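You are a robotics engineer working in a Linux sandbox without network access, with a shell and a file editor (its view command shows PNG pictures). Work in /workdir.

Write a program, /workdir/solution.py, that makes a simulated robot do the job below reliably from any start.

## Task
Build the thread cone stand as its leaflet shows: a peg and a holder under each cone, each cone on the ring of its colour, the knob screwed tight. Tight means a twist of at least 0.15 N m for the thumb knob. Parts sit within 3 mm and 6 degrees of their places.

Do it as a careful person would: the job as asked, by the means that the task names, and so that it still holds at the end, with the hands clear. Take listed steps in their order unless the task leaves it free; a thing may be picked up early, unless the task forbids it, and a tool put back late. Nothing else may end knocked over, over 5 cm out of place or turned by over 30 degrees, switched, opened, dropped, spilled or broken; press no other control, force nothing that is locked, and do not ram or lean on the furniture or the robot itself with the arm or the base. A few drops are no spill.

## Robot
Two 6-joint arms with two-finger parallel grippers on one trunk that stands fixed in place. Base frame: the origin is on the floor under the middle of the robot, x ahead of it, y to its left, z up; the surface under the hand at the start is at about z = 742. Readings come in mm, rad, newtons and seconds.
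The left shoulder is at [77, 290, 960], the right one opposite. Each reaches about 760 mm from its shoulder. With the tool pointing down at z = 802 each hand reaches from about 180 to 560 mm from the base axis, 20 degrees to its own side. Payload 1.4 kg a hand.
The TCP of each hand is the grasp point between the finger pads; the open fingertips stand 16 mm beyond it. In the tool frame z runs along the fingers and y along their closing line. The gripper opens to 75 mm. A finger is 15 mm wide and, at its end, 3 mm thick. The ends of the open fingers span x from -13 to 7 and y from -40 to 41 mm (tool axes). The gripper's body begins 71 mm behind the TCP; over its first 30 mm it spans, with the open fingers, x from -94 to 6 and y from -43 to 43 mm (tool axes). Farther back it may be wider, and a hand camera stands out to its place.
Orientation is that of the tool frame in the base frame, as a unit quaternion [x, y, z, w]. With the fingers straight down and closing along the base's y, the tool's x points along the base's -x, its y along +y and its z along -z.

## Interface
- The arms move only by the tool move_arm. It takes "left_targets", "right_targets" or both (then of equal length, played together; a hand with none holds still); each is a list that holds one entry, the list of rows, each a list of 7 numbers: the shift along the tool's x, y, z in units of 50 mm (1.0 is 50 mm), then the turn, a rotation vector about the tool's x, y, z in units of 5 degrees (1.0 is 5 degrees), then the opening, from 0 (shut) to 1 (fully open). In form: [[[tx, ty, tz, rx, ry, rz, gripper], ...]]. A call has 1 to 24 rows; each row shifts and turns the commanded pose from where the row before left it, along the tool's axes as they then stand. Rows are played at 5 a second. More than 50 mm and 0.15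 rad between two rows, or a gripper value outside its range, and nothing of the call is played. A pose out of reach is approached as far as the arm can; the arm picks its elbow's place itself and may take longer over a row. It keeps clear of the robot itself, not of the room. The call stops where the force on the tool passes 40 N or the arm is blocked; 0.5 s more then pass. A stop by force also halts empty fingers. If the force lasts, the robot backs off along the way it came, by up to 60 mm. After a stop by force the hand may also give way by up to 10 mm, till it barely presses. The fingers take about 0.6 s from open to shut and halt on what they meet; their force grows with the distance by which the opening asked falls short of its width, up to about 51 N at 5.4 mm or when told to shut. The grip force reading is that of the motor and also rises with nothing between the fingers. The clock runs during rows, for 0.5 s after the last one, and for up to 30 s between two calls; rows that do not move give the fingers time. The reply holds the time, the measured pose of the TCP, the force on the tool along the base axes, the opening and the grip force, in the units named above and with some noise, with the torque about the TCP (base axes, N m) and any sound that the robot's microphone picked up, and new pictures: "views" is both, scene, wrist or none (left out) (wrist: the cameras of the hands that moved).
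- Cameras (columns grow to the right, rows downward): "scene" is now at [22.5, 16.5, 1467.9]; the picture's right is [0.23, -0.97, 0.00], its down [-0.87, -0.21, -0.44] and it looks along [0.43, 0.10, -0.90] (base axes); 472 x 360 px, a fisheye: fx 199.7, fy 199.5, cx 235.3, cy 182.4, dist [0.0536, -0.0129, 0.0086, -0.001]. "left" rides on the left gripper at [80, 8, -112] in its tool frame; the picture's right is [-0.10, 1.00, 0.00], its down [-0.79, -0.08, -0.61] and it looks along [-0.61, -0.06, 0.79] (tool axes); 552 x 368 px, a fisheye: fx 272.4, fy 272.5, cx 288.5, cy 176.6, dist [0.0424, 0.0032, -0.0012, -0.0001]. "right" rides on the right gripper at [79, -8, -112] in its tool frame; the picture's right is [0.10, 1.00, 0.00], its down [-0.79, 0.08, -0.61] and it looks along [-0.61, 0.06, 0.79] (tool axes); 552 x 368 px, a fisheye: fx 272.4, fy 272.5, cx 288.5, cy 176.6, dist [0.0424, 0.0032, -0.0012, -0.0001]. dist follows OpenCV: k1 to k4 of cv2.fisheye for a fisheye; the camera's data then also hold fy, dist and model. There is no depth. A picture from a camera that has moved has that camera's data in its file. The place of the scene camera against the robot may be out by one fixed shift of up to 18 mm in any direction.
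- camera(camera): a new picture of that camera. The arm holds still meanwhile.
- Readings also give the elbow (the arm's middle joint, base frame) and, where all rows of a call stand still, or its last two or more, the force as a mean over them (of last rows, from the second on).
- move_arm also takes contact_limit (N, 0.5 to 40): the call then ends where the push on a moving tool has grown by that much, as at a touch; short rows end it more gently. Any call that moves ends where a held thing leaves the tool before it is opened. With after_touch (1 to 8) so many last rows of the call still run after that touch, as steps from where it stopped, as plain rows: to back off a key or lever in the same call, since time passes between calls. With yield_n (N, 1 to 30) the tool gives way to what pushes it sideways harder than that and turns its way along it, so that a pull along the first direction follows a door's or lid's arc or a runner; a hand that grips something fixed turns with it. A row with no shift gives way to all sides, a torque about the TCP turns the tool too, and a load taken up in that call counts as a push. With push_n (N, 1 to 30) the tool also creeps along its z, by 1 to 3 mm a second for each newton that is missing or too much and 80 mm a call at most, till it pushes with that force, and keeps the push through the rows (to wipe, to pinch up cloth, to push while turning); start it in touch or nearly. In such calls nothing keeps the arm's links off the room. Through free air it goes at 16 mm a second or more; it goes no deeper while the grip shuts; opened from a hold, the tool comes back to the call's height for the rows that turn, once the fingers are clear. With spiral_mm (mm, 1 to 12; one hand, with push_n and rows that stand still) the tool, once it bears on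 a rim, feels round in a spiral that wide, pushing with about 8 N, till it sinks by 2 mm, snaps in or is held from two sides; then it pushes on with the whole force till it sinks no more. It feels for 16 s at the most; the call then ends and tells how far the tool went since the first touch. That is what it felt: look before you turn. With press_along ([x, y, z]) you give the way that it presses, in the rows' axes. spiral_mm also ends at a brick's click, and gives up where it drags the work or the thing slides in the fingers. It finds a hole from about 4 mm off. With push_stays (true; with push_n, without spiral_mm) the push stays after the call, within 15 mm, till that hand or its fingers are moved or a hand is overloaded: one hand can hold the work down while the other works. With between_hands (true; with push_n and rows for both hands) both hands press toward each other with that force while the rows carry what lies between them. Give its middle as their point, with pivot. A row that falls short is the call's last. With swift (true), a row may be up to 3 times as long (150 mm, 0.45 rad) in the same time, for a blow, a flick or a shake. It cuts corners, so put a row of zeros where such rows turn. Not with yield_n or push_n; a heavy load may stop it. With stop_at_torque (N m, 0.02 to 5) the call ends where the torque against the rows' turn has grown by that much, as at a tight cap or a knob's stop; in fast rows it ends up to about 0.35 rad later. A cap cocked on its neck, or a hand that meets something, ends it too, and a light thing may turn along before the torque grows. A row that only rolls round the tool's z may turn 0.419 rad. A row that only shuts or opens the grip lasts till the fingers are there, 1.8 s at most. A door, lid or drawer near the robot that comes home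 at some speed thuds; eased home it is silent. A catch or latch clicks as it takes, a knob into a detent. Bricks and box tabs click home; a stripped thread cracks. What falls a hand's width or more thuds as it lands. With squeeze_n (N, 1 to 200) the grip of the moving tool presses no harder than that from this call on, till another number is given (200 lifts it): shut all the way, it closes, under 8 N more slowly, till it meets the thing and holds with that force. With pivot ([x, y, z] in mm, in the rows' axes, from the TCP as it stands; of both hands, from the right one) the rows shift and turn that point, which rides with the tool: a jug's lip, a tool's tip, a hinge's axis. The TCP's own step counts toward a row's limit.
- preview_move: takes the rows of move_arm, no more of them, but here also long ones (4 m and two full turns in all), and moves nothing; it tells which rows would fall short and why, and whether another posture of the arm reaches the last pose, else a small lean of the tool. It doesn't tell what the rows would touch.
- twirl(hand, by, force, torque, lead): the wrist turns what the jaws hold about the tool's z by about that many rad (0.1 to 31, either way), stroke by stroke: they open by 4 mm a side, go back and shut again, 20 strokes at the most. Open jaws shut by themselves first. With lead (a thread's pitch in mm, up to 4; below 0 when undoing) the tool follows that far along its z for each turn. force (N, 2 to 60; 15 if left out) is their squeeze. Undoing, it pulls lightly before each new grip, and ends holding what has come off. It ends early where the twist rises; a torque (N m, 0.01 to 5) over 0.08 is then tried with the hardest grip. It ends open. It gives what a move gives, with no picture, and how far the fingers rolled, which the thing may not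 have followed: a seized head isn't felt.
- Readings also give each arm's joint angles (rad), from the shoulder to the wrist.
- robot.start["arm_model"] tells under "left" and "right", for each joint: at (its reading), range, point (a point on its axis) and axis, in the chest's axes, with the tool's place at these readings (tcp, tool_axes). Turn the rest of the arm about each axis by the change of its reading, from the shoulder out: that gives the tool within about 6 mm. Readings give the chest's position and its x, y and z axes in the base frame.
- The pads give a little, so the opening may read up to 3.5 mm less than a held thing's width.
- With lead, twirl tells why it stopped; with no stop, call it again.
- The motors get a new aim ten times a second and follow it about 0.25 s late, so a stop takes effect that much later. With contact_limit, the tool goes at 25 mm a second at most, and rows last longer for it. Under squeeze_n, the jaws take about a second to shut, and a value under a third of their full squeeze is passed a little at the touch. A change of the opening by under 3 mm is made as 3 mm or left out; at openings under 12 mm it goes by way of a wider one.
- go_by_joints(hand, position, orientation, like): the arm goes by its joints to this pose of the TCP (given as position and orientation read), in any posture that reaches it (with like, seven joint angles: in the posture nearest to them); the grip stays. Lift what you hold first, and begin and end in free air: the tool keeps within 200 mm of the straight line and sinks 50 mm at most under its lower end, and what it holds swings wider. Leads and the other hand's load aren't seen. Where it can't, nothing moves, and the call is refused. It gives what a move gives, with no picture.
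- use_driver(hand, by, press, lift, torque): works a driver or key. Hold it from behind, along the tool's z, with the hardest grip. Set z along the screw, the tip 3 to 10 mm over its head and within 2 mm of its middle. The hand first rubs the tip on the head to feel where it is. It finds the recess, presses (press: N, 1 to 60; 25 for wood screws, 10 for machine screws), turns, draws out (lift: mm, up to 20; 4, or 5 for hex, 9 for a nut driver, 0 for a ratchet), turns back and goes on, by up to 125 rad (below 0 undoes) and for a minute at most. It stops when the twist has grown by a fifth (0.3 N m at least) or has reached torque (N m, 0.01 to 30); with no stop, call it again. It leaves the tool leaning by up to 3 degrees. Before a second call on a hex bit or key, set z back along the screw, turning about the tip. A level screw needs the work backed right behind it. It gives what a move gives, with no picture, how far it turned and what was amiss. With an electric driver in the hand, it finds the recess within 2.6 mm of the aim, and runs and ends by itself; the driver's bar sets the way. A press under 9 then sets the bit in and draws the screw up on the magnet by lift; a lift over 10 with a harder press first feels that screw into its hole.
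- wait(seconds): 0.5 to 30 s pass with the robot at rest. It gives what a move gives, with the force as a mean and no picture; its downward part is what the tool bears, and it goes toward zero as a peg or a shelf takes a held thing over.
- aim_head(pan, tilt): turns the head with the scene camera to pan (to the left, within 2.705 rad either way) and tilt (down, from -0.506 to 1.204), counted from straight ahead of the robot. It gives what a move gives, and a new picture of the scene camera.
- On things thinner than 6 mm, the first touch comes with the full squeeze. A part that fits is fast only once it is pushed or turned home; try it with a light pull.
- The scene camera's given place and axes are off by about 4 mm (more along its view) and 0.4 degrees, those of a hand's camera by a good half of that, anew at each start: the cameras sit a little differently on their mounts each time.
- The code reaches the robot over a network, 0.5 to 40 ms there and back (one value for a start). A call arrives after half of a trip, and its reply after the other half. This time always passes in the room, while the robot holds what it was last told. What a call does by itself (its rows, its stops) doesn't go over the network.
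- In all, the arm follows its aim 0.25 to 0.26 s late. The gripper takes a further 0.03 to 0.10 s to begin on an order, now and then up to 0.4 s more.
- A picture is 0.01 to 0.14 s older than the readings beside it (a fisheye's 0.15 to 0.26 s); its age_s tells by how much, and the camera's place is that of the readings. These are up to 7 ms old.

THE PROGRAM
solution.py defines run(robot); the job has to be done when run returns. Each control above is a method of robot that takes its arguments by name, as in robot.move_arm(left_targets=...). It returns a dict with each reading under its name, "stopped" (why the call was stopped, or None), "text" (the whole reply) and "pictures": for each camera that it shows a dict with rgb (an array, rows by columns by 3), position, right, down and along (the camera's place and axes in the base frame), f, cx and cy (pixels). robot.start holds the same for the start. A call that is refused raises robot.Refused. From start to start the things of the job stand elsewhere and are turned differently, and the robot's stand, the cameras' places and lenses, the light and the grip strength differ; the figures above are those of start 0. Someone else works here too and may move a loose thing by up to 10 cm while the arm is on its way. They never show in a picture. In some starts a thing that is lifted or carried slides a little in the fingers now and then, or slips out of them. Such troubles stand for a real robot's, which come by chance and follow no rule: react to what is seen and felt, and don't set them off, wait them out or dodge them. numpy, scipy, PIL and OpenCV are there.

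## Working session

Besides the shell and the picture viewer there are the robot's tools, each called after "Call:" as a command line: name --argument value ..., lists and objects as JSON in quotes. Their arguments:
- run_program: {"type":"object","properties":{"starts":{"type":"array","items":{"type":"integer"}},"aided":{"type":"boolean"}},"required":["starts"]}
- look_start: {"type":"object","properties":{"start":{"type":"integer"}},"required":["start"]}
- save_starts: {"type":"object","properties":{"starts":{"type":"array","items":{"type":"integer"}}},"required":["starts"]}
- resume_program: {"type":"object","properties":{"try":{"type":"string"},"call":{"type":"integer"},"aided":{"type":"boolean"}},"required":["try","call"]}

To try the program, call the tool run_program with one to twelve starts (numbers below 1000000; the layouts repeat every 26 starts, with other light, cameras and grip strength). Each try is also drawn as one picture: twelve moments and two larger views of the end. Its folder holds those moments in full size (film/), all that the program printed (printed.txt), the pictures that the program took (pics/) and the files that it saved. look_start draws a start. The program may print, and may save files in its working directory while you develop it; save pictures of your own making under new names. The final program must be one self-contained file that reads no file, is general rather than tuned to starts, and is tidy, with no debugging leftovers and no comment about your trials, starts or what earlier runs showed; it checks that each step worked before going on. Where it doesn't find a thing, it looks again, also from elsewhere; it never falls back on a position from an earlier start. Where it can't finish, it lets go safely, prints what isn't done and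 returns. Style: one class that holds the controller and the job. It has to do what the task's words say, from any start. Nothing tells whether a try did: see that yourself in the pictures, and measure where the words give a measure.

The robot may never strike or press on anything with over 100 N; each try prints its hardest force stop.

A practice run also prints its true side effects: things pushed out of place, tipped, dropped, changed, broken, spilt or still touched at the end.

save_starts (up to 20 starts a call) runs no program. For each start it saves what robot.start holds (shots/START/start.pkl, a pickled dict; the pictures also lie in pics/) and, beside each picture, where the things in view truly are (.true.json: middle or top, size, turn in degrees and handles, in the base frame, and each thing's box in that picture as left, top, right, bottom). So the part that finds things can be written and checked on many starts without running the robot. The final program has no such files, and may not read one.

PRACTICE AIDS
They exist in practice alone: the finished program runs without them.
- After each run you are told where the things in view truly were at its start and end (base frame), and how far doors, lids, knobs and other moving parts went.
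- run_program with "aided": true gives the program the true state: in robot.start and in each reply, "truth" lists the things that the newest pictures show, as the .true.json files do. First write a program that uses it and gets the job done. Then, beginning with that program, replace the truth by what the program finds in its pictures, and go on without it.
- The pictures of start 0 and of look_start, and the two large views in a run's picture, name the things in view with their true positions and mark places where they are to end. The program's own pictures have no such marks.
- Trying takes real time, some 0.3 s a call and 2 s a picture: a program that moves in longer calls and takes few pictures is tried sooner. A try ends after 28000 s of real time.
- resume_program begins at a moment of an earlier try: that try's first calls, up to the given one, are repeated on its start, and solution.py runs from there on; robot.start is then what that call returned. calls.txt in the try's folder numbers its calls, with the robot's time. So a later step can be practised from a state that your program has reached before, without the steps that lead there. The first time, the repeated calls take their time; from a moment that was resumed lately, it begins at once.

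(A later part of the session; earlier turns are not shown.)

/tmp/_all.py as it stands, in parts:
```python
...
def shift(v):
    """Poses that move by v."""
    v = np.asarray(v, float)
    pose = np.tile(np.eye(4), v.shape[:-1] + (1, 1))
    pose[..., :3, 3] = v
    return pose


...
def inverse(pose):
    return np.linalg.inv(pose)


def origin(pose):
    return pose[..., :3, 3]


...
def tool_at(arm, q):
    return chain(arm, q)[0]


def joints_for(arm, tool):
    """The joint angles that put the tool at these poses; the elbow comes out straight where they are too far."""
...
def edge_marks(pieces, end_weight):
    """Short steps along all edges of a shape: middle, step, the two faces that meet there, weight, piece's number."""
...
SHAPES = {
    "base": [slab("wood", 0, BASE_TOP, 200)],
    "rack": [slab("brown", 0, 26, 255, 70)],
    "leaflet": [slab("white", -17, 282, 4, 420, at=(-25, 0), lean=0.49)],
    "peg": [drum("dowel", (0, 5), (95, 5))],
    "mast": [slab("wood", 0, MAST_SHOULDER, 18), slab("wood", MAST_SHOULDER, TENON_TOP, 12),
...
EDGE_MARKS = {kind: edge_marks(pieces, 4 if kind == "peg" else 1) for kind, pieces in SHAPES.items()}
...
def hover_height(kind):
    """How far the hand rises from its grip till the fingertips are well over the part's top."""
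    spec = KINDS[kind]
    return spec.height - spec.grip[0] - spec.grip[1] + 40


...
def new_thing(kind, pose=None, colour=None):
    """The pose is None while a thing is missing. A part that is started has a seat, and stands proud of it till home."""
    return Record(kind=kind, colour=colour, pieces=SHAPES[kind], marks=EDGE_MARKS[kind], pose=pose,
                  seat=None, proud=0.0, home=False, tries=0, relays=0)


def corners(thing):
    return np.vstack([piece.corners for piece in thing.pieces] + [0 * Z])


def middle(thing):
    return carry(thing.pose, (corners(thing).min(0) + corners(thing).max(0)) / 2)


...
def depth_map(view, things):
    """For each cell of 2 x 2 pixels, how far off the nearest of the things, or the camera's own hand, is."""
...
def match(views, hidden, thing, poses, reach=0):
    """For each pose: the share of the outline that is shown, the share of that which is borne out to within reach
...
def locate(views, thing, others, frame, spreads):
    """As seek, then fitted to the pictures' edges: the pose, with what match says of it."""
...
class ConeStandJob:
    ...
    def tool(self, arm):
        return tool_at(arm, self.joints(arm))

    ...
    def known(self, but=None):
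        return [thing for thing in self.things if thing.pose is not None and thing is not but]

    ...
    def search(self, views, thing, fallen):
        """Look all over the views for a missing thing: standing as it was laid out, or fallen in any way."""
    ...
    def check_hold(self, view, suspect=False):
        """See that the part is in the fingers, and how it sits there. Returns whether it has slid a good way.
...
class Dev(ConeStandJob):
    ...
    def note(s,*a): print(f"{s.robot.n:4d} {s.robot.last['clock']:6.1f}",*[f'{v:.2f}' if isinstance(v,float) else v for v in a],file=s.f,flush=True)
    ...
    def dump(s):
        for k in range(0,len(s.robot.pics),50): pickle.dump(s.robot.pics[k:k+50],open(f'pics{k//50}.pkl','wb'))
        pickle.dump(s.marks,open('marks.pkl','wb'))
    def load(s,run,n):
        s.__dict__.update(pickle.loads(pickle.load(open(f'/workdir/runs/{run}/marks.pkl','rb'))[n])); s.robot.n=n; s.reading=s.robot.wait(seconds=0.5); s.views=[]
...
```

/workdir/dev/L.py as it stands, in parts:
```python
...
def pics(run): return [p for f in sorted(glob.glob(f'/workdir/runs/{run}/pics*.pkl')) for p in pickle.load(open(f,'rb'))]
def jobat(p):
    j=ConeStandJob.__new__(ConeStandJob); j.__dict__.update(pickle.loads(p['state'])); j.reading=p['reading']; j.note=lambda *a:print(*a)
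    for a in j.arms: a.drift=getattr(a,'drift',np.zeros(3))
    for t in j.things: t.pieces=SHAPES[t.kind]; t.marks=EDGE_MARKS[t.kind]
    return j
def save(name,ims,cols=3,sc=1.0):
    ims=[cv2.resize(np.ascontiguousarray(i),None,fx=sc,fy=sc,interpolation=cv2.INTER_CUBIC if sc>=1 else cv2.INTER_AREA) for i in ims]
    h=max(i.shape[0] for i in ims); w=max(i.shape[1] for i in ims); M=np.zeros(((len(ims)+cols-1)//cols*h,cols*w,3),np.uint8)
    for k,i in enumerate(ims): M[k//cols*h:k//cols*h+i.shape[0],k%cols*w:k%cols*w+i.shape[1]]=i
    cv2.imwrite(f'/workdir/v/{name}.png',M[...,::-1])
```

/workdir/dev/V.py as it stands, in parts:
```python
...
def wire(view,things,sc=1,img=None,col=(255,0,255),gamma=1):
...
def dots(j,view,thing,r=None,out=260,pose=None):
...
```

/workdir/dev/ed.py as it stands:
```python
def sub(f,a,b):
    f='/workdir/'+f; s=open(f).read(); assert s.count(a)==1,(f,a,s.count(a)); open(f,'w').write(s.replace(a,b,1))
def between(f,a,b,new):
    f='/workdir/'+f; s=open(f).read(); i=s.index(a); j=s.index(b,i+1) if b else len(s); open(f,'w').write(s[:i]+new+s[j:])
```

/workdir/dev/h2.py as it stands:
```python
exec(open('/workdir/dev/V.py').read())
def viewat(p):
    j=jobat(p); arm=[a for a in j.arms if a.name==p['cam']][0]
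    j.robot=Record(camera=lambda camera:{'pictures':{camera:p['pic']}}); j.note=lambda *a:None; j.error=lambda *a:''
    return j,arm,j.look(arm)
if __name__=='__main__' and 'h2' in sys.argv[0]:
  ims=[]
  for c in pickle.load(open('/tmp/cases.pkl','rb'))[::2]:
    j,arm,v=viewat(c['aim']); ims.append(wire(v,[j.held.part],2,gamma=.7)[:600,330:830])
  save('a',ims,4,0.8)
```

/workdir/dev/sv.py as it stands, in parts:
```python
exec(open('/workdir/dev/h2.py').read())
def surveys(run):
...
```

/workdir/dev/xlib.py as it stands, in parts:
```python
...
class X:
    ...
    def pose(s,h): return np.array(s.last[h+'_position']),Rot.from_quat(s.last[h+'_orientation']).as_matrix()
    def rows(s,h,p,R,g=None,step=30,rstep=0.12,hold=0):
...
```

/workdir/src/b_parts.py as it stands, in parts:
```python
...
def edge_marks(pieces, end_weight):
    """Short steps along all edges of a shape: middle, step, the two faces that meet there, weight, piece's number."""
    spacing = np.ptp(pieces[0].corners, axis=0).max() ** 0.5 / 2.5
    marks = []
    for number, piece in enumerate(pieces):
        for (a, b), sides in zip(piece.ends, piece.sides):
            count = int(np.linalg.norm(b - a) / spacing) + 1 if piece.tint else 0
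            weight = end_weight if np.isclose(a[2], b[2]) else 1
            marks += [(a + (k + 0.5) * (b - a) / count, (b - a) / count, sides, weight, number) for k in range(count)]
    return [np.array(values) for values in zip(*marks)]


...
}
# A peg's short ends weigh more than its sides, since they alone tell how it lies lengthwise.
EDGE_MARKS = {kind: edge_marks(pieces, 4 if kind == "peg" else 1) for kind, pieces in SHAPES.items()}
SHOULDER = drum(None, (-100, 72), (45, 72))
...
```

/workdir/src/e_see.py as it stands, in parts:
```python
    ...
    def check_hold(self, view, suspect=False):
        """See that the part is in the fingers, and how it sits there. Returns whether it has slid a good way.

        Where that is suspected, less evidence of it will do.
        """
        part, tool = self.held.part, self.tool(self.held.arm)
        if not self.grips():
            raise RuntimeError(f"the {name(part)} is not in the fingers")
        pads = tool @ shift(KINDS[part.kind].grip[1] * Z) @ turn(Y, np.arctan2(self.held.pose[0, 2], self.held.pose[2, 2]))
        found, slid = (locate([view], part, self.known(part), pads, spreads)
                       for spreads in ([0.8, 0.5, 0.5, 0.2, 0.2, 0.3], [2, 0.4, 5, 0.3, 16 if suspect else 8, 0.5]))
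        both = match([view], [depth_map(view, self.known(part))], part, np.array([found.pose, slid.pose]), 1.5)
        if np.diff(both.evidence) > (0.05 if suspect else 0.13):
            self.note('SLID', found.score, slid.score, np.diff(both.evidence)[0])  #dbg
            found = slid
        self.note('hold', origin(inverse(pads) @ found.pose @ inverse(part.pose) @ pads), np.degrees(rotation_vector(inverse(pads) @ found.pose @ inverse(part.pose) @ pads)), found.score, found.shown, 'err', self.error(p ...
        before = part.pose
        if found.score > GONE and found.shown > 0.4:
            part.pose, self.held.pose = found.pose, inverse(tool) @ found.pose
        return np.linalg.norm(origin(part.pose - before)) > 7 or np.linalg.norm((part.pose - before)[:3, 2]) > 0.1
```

```bash
cd /workdir; cat > dev/p1.py <<'E'
# collect in-hand pictures
exec(open('/workdir/dev/h2.py').read())
import re
C=[]
for r in sorted(glob.glob('/workdir/runs/03[1-9]_*')):
    run=os.path.basename(r); P={p['n']:p for p in pics(run)}
    for l in open(r+'/notes.txt'):
        m=re.search(r' hold .*err \[([^]]*)\] tilt (\S+)/(\d+) ->',l)
        if m:
            p=P[int(l.split()[0])]; C.append(dict(run=run,n=p['n'],p=p,kind=jobat(p).held.part.kind,err=np.array(m[1].split(),float),t0=float(m[2]),t1=float(m[3])))
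pickle.dump(C,open('/tmp/holds2.pkl','wb')); print(len(C))
E
python dev/p1.py; cat > dev/p2.py <<'E'
exec(open('/workdir/dev/h2.py').read())
C=pickle.load(open('/tmp/holds2.pkl','rb')); np.set_printoptions(precision=2)
D=np.arange(-32,33,2.)
for w in (1,4,10):
  EDGE_MARKS['mast']=edge_marks(SHAPES['mast'],w); o=[]
  for c in [c for c in C if c['kind']=='mast']:
    j,arm,v=viewat(c['p']); part=j.held.part
    m=match([v],[depth_map(v,j.known(part))],part,part.pose@shift(np.outer(-D,Z)),1.5); k=m.evidence.argmax(); far=np.abs(D-D[k])>7
    o.append(f"{D[k]:.0f}:{m.evidence[k]-m.evidence[far].max():.2f}")
  print(w,*o)
E
python dev/p2.py
```

```text
395
1 0:0.06 0:0.03 2:0.10 2:0.09 -2:0.10 0:0.08 0:0.09 -2:0.05 -2:0.08 0:0.10 14:0.01 0:0.03 0:0.10 -2:0.08 0:0.09 2:0.12 8:0.01 24:0.05 2:0.05 0:0.08 2:0.09 0:0.06 2:0.04 -2:0.08 0:0.12 0:0.10 2:0.12 0:0.10
4 0:0.15 0:0.06 2:0.20 2:0.21 -2:0.13 0:0.14 0:0.21 0:0.16 -2:0.10 0:0.13 14:0.02 0:0.08 0:0.17 0:0.15 0:0.15 2:0.21 18:0.01 24:0.15 2:0.10 2:0.14 0:0.07 0:0.06 0:0.09 -2:0.17 0:0.17 0:0.17 2:0.20 0:0.21
10 0:0.23 0:0.08 2:0.29 2:0.27 -2:0.16 0:0.16 0:0.29 0:0.23 -2:0.11 0:0.15 14:0.04 0:0.12 0:0.20 0:0.17 0:0.20 2:0.29 18:0.00 24:0.20 2:0.13 2:0.17 0:0.05 0:0.06 0:0.09 -2:0.24 0:0.20 0:0.19 2:0.26 0:0.26
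```

```bash
cd /workdir; cat > dev/p3.py <<'E'
exec(open('/workdir/dev/h2.py').read())
C=[c for c in pickle.load(open('/tmp/holds2.pkl','rb')) if c['kind']=='mast']; ims=[]
for k in (10,11,16,17,20,1):
    c=C[k]; j,arm,v=viewat(c['p']); part=j.held.part; print(c['run'],c['n'],c['err'])
    ims.append(dots(j,v,part,pose=shift(-c['err'][2]*Z)@part.pose,out=380))
save('a',ims,3)
E
rm -f v/a.png; python dev/p3.py
```

```text
032_start87 237 [-0.1  0.8 -1.4]
032_start87 239 [ 1.6  0.7 -0.6]
033_start104 179 [ 0.9 -0.  21.9]
033_start104 181 [-1.6 -0.8 21.5]
033_start108 185 [-2.  -0.2 -1.7]
031_start79 291 [-1.1 -1.1 -3. ]
```

View /workdir/v/a.png

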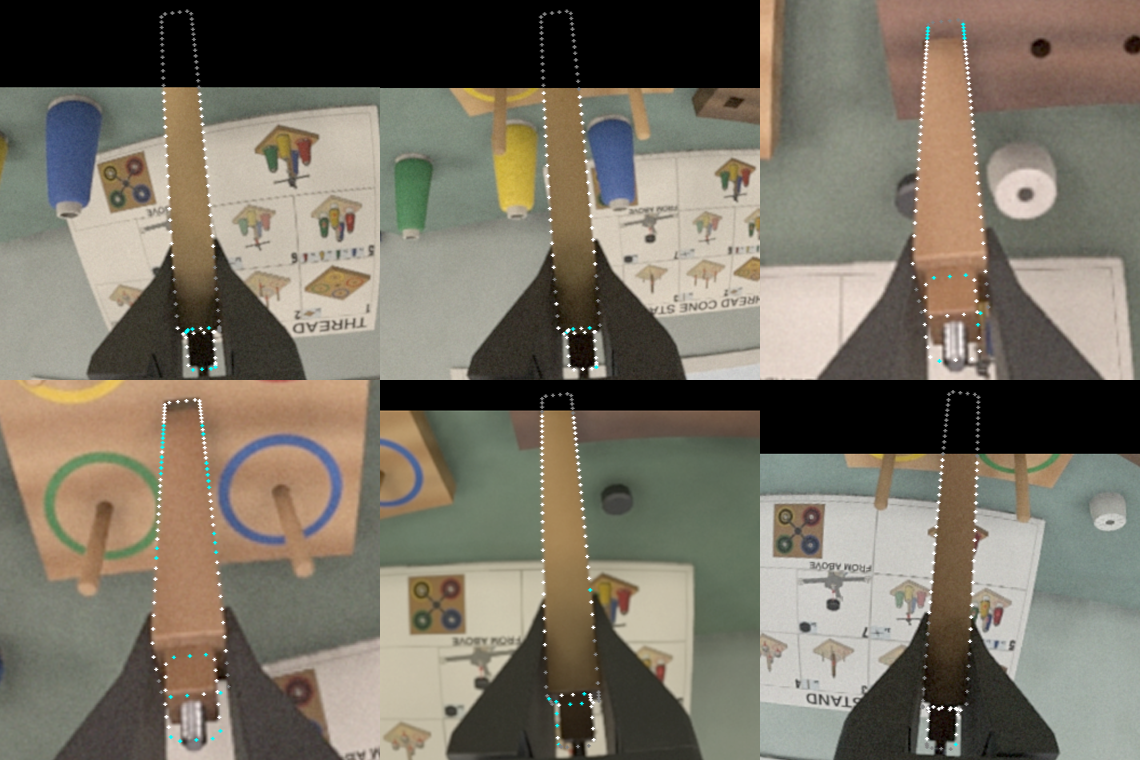

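```bash
cd /workdir; cat > dev/p3.py <<'E'
exec(open('/workdir/dev/h2.py').read())
C=[c for c in pickle.load(open('/tmp/holds2.pkl','rb')) if c['kind']=='mast']; ims=[]
c=C[17]; j,arm,v=viewat(c['p']); part=j.held.part; print(c['err'],[t for t in c['p']['truth'] if 'mast' in t['name']],middle(part),j.held.pose)
for d in (0,22,34):
    ims.append(wire(v,[new_thing('mast',shift(-d*Z)@part.pose)],3,gamma=.7)[60:800,720:1020])
save('a',ims,3)
E
rm -f v/a.png; python dev/p3.py
```

```text
[-1.6 -0.8 21.5] [{'name': 'square mast', 'centre': [364.0, 84.0, 874.0], 'size': [18.0, 18.0, 212.0], 'yaw': -97.0, 'tilt': 2, 'foot_top_z': [767.0, 980.0]}] [381.9  87.4 896.6] [[ -0.   -1.   -0.2  25.7]
 [ -1.    0.    0.   -1. ]
 [ -0.    0.2  -1.  156.7]
 [  0.    0.    0.    1. ]]
```

View /workdir/v/a.png

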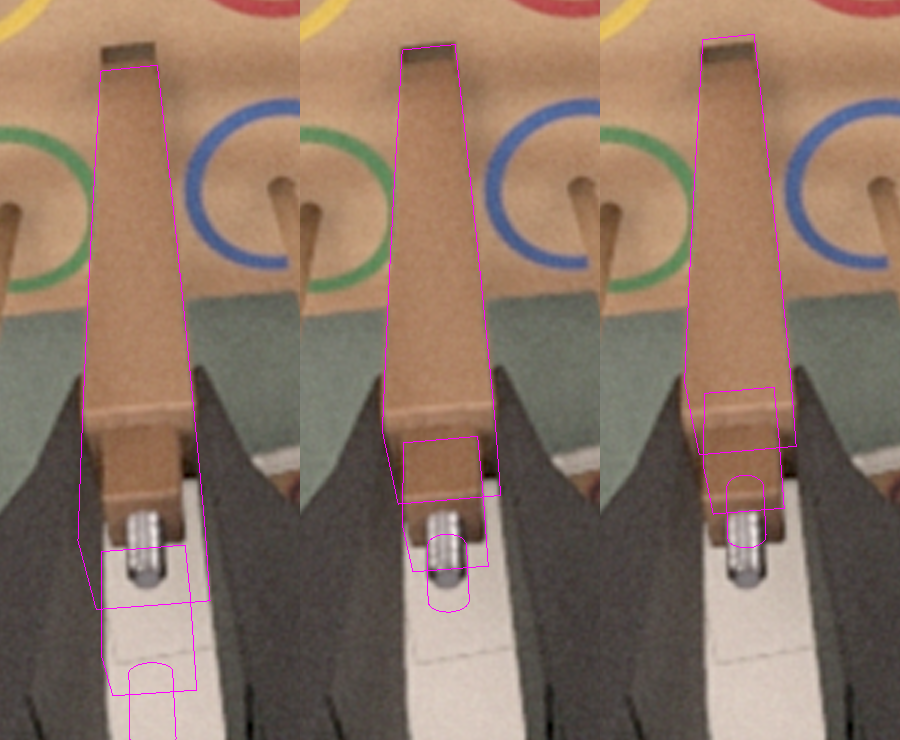

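```bash
cd /workdir; grep -a 'RELAY\|inspect\|LOST\|SEARCH knob' runs/033_start111/notes.txt | head -8 | cut -c1-150; cat > dev/p3.py <<'E'
exec(open('/workdir/dev/h2.py').read())
P=pics('033_start111'); ims=[]
for p in P:
  if p['n'] in (57,82):
    j,arm,v=viewat(p); ims.append(wire(v,j.known(),1,gamma=.7))
save('a',ims,2)
E
rm -f v/a.png; python dev/p3.py
cat > dev/p4.py <<'E'
exec(open('/workdir/dev/h2.py').read())
import re
R=[]
for r in sorted(glob.glob('/workdir/runs/03[1-9]_*')):
    cur=None
    for l in open(r+'/notes.txt'):
        w=l.split()
        if len(w)<4: continue
        if w[2]=='=====': cur=dict(k=('F' if w[3]=='FINISH' else '')+w[4 if w[3]=='FINISH' else 3],p=[])
        elif cur and w[2]=='push': cur['p'].append((w[3],float(re.search(r'\[([^]]*)\]',l)[1].split()[2])))
        elif cur and w[2]=='eased': cur['e']=float(re.search(r'\[([^]]*)\]',l)[1].split()[2])
        elif cur and w[2]=='VERIFY' and 'e' in cur:
            m=re.search(r'\[([^]]*)\] (\S+) \S+ true \[([^]]*)\]',l)
            if m: cur['v']=float(m[1].split()[2]); cur['t']=float(m[3].split()[2]); R.append(cur)
            cur=None
for k in ('peg','Fpeg','mast'):
    rs=[c for c in R if c['k']==k]; h=[c for c in rs if abs(c['t'])<1]
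    a=np.array([(c['p'][-1][1],c['e'],c['v'],float(c['p'][-1][0])) for c in h]); print(k,len(rs),len(h),'last/eased/seen/force pct',np.percentile(a,[0,10,50,90,100],0).T.tolist().__repr__()[:0],*np.percentile(a,[0,10,50,90,100],0).T)
    print('  not home',[(c['p'][-1][0],round(c['p'][-1][1]),round(c['v']),round(c['t'])) for c in rs if abs(c['t'])>=1])
E
python dev/p4.py
```

```text
  54  104.7 SEARCH knob False [198.5  51.6 751.5] 1.00 1.02 1.00
  54  104.7 RELAY knob right [198.5  51.6 742. ] [ 425. -175.  742.] 55.32 0.00
  57  142.6 inspect [0. 0. 0.] 0.00 0.00 err [-0.3 -0.9 -0.5] tilt 0.0/0
  78  181.0 SEARCH knob False [197.8  51.4 751.5] 1.00 1.02 1.00
  78  181.0 RELAY knob right [197.8  51.4 742. ] [ 425. -175.  742.] 52.04 0.00
  82  200.3 inspect [0. 0. 0.] 0.00 0.00 err [-2.  -1.1 -0.5] tilt 0.0/0
 104  239.4 SEARCH knob False [197.8  51.6 751.5] 1.00 1.00 1.00
 104  239.4 RELAY knob left [197.8  51.6 742. ] [285. 210. 742.] 55.47 0.00
peg 56 39 last/eased/seen/force pct  [-3.6 -2.2 -0.1  1.7  2.9] [-1.1 -0.8  0.1  1.8  2.2] [-3.9 -2.2 -0.6  0.3  2.7] [10. 10. 20. 25. 25.]
  not home [('10', 13, 12, 14), ('10', 8, 6, 6), ('10', 2, 1, 2), ('10', 9, 9, 8), ('10', 14, 12, 12), ('10', 11, 10, 10), ('10', 8, 8, 8), ('10', 11, 8, 8), ('10', 16, 16, 16), ('10', 12, 12, 14), ('10', 11, 10, 12), ('10', 13, 11, 12), ('10', 13, 13, 14), ('10', 9, 9, 10), ('10', 11, 11, 12), ('10', 10, 9, 10), ('10', 10, 10, 10)]
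Fpeg 26 20 last/eased/seen/force pct  [-8.5 -4.7 -3.2  1.   1.6] [-9.4 -4.6 -1.9  1.6  2.3] [-2.5 -1.8 -0.9  1.1 15. ] [10. 10. 20. 30. 30.]
  not home [('30', 0, 1, 2), ('10', 6, 9, 10), ('10', 4, 8, 8), ('10', 5, 9, 10), ('10', 4, 8, 10), ('10', 4, 8, 10)]
mast 14 11 last/eased/seen/force pct  [-1.2 -0.7  0.6  1.2  1.9] [-1.6 -0.7  0.5  0.7  0.8] [-1.8 -1.3 -0.6  0.1  0.2] [10. 10. 10. 15. 15.]
  not home [('10', 0, 0, 1), ('10', -32, 0, -79), ('10', 1, 1, 1)]
```

View /workdir/v/a.png

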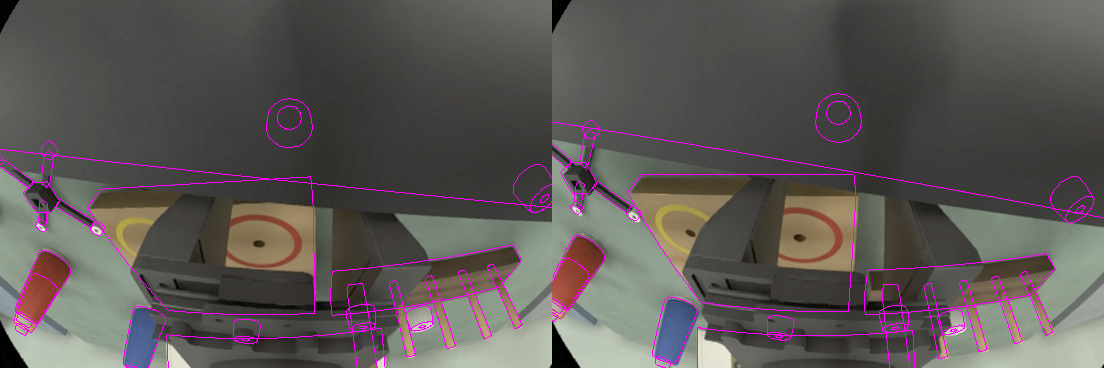

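```bash
cd /workdir; cat >> dev/p4.py <<'E'
for c in R:
    if c['p'][-1][0]=='30' or c['v']>10 and c['t']<2: print(c['k'],[round(h) for f,h in c['p']],c['v'],c['t'])
L=[]
for r in sorted(glob.glob('/workdir/runs/03[1-9]_*')):
    M=pickle.load(open(r+'/marks.pkl','rb'))
    for l in open(r+'/notes.txt'):
        if ' hover ' in l:
            s=pickle.loads(M[int(l.split()[0])]); a=s['held'].arm; q=joints_for(a.given,a.aim)
            L.append([*origin(tool_at(a,q)-tool_at(a,q-a.lag)),float(re.search(r'\[([^]]*)\]',l)[1].split()[2]),*np.degrees(a.lag)])
print(np.percentile(L,[0,2,50,98,99.5,100],0))
E
python dev/p4.py | tail -n +7
```

```text
Fpeg [13, 10, 9, 6, 0] 1.4 2.5
Fpeg [15, 15, 14, 8, -8] 6.0 0.5
Fpeg [15, 16, 15, 9, -6] -0.8 0.5
Fpeg [16, 15, 15, 12, 2] 15.0 0.5
[[ -9.   -4.2 -72.2   2.4  -0.9  -1.5  -2.8  -4.3  -0.9  -0.5]
 [ -2.6  -3.   -3.9   3.4  -0.4  -0.9  -2.   -1.1  -0.5  -0.4]
 [ -0.   -0.4   0.3   5.2   0.    0.1  -0.1   0.    0.    0. ]
 [  2.5   3.9   6.3  14.9   0.6   0.9   1.3   1.4   0.4   0.7]
 [  3.6   5.    6.8  15.5   0.6   2.6   2.5   1.6   0.6   0.9]
 [  3.7   5.    7.9  15.7   0.7   8.4   4.4   1.6   0.8   1. ]]
```

```bash
cd /workdir; cp -r src dev/src_033; cat dev/ed.py; cat > /tmp/e.py <<'E'
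exec(open('/workdir/dev/ed.py').read())
sub('b_parts','''    marks = []
''','''    marks, top = [], max([piece.corners[:, 2].max() for piece in pieces if piece.tint], default=0)
''')
sub('b_parts','weight = end_weight if np.isclose(a[2], b[2]) else 1','weight = end_weight if np.isclose((a[2] + b[2]) / 2, [0, top]).any() else 1')
sub('b_parts','''# A peg's short ends weigh more than its sides, since they alone tell how it lies lengthwise.
EDGE_MARKS = {kind: edge_marks(pieces, 4 if kind == "peg" else 1)''','''# A rod's short ends weigh more than its sides, since they alone tell how it lies lengthwise.
EDGE_MARKS = {kind: edge_marks(pieces, {"peg": 4, "mast": 6}.get(kind, 1))''')
between('e_see','        found, slid = (locate','        self.note(\'hold\'','''        others, length = self.known(part), min(hover_height(part.kind) - 24, 45)
        sunk = new_thing(part.kind, shift(-length / 2 * Z) @ part.pose, part.colour)
        ways = [locate([view], part, others, pads, [0.8, 0.5, 0.5, 0.2, 0.2, 0.3]),
                locate([view], part, others, pads, [2, 0.4, 5, 0.3, 16 if suspect else 8, 0.5]),
                locate([view], sunk, others, pads, [1.5, 0.5, length / 5, 0.3, 3, 0.5])]
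        evidence = match([view], [depth_map(view, others)], part, np.array([way.pose for way in ways]), 1.5).evidence
        found = ways[np.argmax(evidence - np.array([0, 1, 1.1]) * (0.05 if suspect else 0.13))]
        self.evidence = evidence  #dbg
        if found is not ways[0]: self.note('SLID', evidence * 100)  #dbg
''')
E
python /tmp/e.py; cat > dev/p5.py <<'E'
exec(open('/workdir/dev/h2.py').read())
C=pickle.load(open('/tmp/holds2.pkl','rb'))
for kind in sys.argv[1].split(','):
    cs=[c for c in C if c['kind']==kind]; cs=cs[::max(1,len(cs)//28)|1]; rows=[]; ev=[]
    for c in cs:
        j,arm,v=viewat(c['p']); part=j.held.part; tool=j.tool(arm); P00=part.pose.copy()
        j.check_hold(v); P0=part.pose.copy(); r=[np.linalg.norm(origin(P0-P00))]; e=[j.evidence[1:].max()-j.evidence[0]]
        if r[0]>5: print(' ',c['run'],c['n'],c['err'],origin(P0-P00),j.evidence*100); continue
        for d in {'peg':(12,20,28),'mast':(12,20,28),'cone':(12,20)}.get(kind,(6,12)):
            part.pose=shift(d*Z)@P0; j.held.pose=inverse(tool)@part.pose
            j.check_hold(v); r.append(np.linalg.norm(origin(part.pose-P0))); e.append(j.evidence[1:].max()-j.evidence[0])
        rows.append(r); ev.append(e)
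    print(kind,len(rows),'err 50/85/100',*np.percentile(rows,[50,85,100],0),'ev 15/50/100',*np.percentile(ev,[15,50,100],0)*100,flush=True)
E
python dev/p5.py mast,cone,cross > /tmp/a.txt & python dev/p5.py peg,holder,knob; wait; cat /tmp/a.txt
```

```text
def sub(f,a,b):
    f='/workdir/'+f; s=open(f).read(); assert s.count(a)==1,(f,a,s.count(a)); open(f,'w').write(s.replace(a,b,1))
def between(f,a,b,new):
    f='/workdir/'+f; s=open(f).read(); i=s.index(a); j=s.index(b,i+1) if b else len(s); open(f,'w').write(s[:i]+new+s[j:])Traceback (most recent call last):
  File "/tmp/e.py", line 2, in <module>
    sub('b_parts','''    marks = []
    ~~~^^^^^^^^^^^^^^^^^^^^^^^^^^^^
    ''','''    marks, top = [], max([piece.corners[:, 2].max() for piece in pieces if piece.tint], default=0)
    ^^^^^^^^^^^^^^^^^^^^^^^^^^^^^^^^^^^^^^^^^^^^^^^^^^^^^^^^^^^^^^^^^^^^^^^^^^^^^^^^^^^^^^^^^^^^^^^^^^^^^^^^^
    ''')
    ^^^^
  File "<string>", line 2, in sub
FileNotFoundError: [Errno 2] No such file or directory: '/workdir/b_parts'
Traceback (most recent call last):
  File "/workdir/dev/p5.py", line 7, in <module>
    j.check_hold(v); P0=part.pose.copy(); r=[np.linalg.norm(origin(P0-P00))]; e=[j.evidence[1:].max()-j.evidence[0]]
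                                                                                 ^^^^^^^^^^
AttributeError: 'ConeStandJob' object has no attribute 'evidence'
Traceback (most recent call last):
  File "/workdir/dev/p5.py", line 7, in <module>
    j.check_hold(v); P0=part.pose.copy(); r=[np.linalg.norm(origin(P0-P00))]; e=[j.evidence[1:].max()-j.evidence[0]]
                                                                                 ^^^^^^^^^^
AttributeError: 'ConeStandJob' object has no attribute 'evidence'
```

```bash
cd /workdir; sed -i "s#f='/workdir/'+f;#f='/workdir/'+(f if '/' in f else 'src/'+f+'.py');#" dev/ed.py; python /tmp/e.py && { python dev/p5.py mast,cone,cross > /tmp/a.txt & python dev/p5.py peg,holder,knob; wait; cat /tmp/a.txt; }
```

```text
peg 23 err 50/85/100 [ 0.9  2.1  2.  10.4] [ 2.1  9.4 11.1 23.3] [ 3.  24.9 24.9 25.2] ev 15/50/100 [-0.  21.5 22.6 34.9] [ 1.1 27.4 35.1 39.8] [ 8.1 44.6 69.  69.2]
holder 36 err 50/85/100 [0.4 0.6 0.5] [0.8 4.6 3.1] [2.3 7.6 6.5] ev 15/50/100 [-0.   9.6 33.3] [ 0.3 42.4 51.8] [10.  64.7 65.6]
knob 24 err 50/85/100 [0.2 1.3 0.7] [0.7 1.6 1.3] [1.3 2.  2.5] ev 15/50/100 [-4.4 42.2 28.7] [-0.8 56.9 41.2] [ 8.1 65.2 54.8]
  033_start104 181 [-1.6 -0.8 21.5] [ -0.    0.3 -25.7] [26.3 27.8 44.2]
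mast 27 err 50/85/100 [0.7 2.8 2.7 2.5] [1.3 7.1 6.5 5.7] [ 4.1 12.3 20.  15.7] ev 15/50/100 [-1.5 20.5 23.5 25.2] [ 0.1 24.1 27.1 31.4] [18.5 33.9 39.8 45. ]
  031_start80 437 [-0.9 -0.5  4.6] [ 3.4 -8.1 -3.5] [36.3 49.6 50.4]
cone 34 err 50/85/100 [0.3 0.3 0.3] [0.9 0.8 0.9] [ 1.5 10.9  2. ] ev 15/50/100 [-0.5 27.2 39.4] [ 0.1 34.5 45.5] [ 1.6 43.2 57.3]
cross 20 err 50/85/100 [0.2 0.  0. ] [0.7 0.1 0.1] [1.  0.1 0.1] ev 15/50/100 [-0.  28.8 47.1] [ 0.  32.9 52.4] [ 0.2 36.  63.2]
```

```bash
cd /workdir; cat > /tmp/e.py <<'E'
exec(open('/workdir/dev/ed.py').read())
between('e_see','        others, length = ','        self.evidence','''        others = self.known(part)
        hidden, sunk = [depth_map(view, others)], shift(np.outer(np.arange(4, hover_height(part.kind) - 24, 1.5), -Z)) @ part.pose
        sunk = new_thing(part.kind, sunk[match([view], hidden, part, sunk, 2.5).evidence.argmax()], part.colour)
        ways = [locate([view], part, others, pads, [0.8, 0.5, 0.5, 0.2, 0.2, 0.3]),
                locate([view], sunk, others, pads, [1, 0.5, 1.5, 0.2, 1, 0.3]),
                locate([view], part, others, pads, [2, 0.4, 5, 0.3, 16 if suspect else 8, 0.5])]
        evidence = match([view], hidden, part, np.array([way.pose for way in ways]), 1.5).evidence
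        found = ways[np.argmax(evidence - np.array([0, 0.11, 0.15]) * (0.35 if suspect else 1))]
''')
E
python /tmp/e.py && { python dev/p5.py mast,cone,cross > /tmp/a.txt & python dev/p5.py peg,holder,knob; wait; cat /tmp/a.txt; }
```

```text
peg 23 err 50/85/100 [0.9 0.8 0.7 1.3] [ 2.1 10.  11.1 21.6] [ 3.  24.9 24.9 25.2] ev 15/50/100 [-0.3 21.6 22.4 34.9] [ 1.  26.9 35.  38.8] [ 4.4 39.1 69.1 69.3]
holder 36 err 50/85/100 [0.4 0.3 0.3] [0.8 4.4 1. ] [2.3 6.8 4.5] ev 15/50/100 [ 0.   9.3 33.3] [ 0.3 42.4 51.8] [10.  64.8 65.9]
knob 24 err 50/85/100 [0.2 0.6 0.4] [0.7 1.2 0.7] [1.3 1.4 1.4] ev 15/50/100 [-3.7 42.8 28.7] [-0.  57.  41.3] [ 8.1 65.9 53.8]
  033_start104 181 [-1.6 -0.8 21.5] [  0.1   0.3 -25.9] [26.3 44.1 27.8]
mast 27 err 50/85/100 [0.8 1.2 1.3 0.9] [ 1.7  5.8  5.8 12.7] [ 2.8 12.7 20.  26.8] ev 15/50/100 [-1.4 20.5 23.8 24.2] [ 0.2 24.5 27.8 30.8] [20.3 33.9 40.6 44.8]
  031_start80 437 [-0.9 -0.5  4.6] [ 2.1 -2.6 -3.8] [36.3 50.4 49.6]
cone 34 err 50/85/100 [0.3 0.3 0.3] [0.9 0.5 0.6] [1.5 2.1 2.2] ev 15/50/100 [-0.6 27.2 39.4] [ 0.  34.6 45.5] [ 1.6 43.2 57.3]
cross 20 err 50/85/100 [0.2 0.  0.1] [0.7 0.1 0.1] [1.  0.1 0.2] ev 15/50/100 [-0.  28.9 47. ] [ 0.  32.9 52.4] [ 0.3 36.  63.2]
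```

```bash
cd /workdir; cat > dev/p6.py <<'E'
exec(open('/workdir/dev/h2.py').read())
C=pickle.load(open('/tmp/holds2.pkl','rb')); ims=[]
for kind in sys.argv[1].split(','):
    cs=[c for c in C if c['kind']==kind]; cs=cs[::max(1,len(cs)//28)|1]
    for c in cs:
        j,arm,v=viewat(c['p']); part=j.held.part; tool=j.tool(arm)
        j.check_hold(v); P0=part.pose.copy()
        part.pose=shift(20*Z)@P0; j.held.pose=inverse(tool)@part.pose
        j.check_hold(v); d=origin(part.pose-P0)
        if np.linalg.norm(d)>7: print(kind,c['run'],c['n'],d,j.evidence*100,round(np.degrees(np.arccos(-j.held.pose[2,2])))); ims+=[dots(j,v,part,pose=P0,out=250),dots(j,v,part,out=250)]
save('a',ims[:12],4)
E
rm -f v/a.png; python dev/p6.py peg,mast
```

```text
peg 031_start80 107 [  0.4 -22.2  11.4] [24.8 44.1 66.1] 5
peg 032_start90 91 [  5.1 -16.6   8.6] [40.  44.1 75.3] 9
peg 032_start90 159 [ 1.8  2.3 11.3] [ 8.7 40.7 55.5] 13
peg 033_start108 62 [  2.3 -20.   11.2] [27.5 48.7 72.1] 6
peg 033_start114 166 [ 8.1 -2.2  5.1] [20.3 49.  68.4] 3
mast 032_start101 266 [  0.5   0.  -15.4] [36.4 52.8 43.2] 50
mast 032_start87 237 [ -0.8   0.3 -12.6] [36.5 58.5 62.4] 50
mast 032_start97 228 [ 0.  0. 20.] [24.7 44.1 39.1] 40
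```

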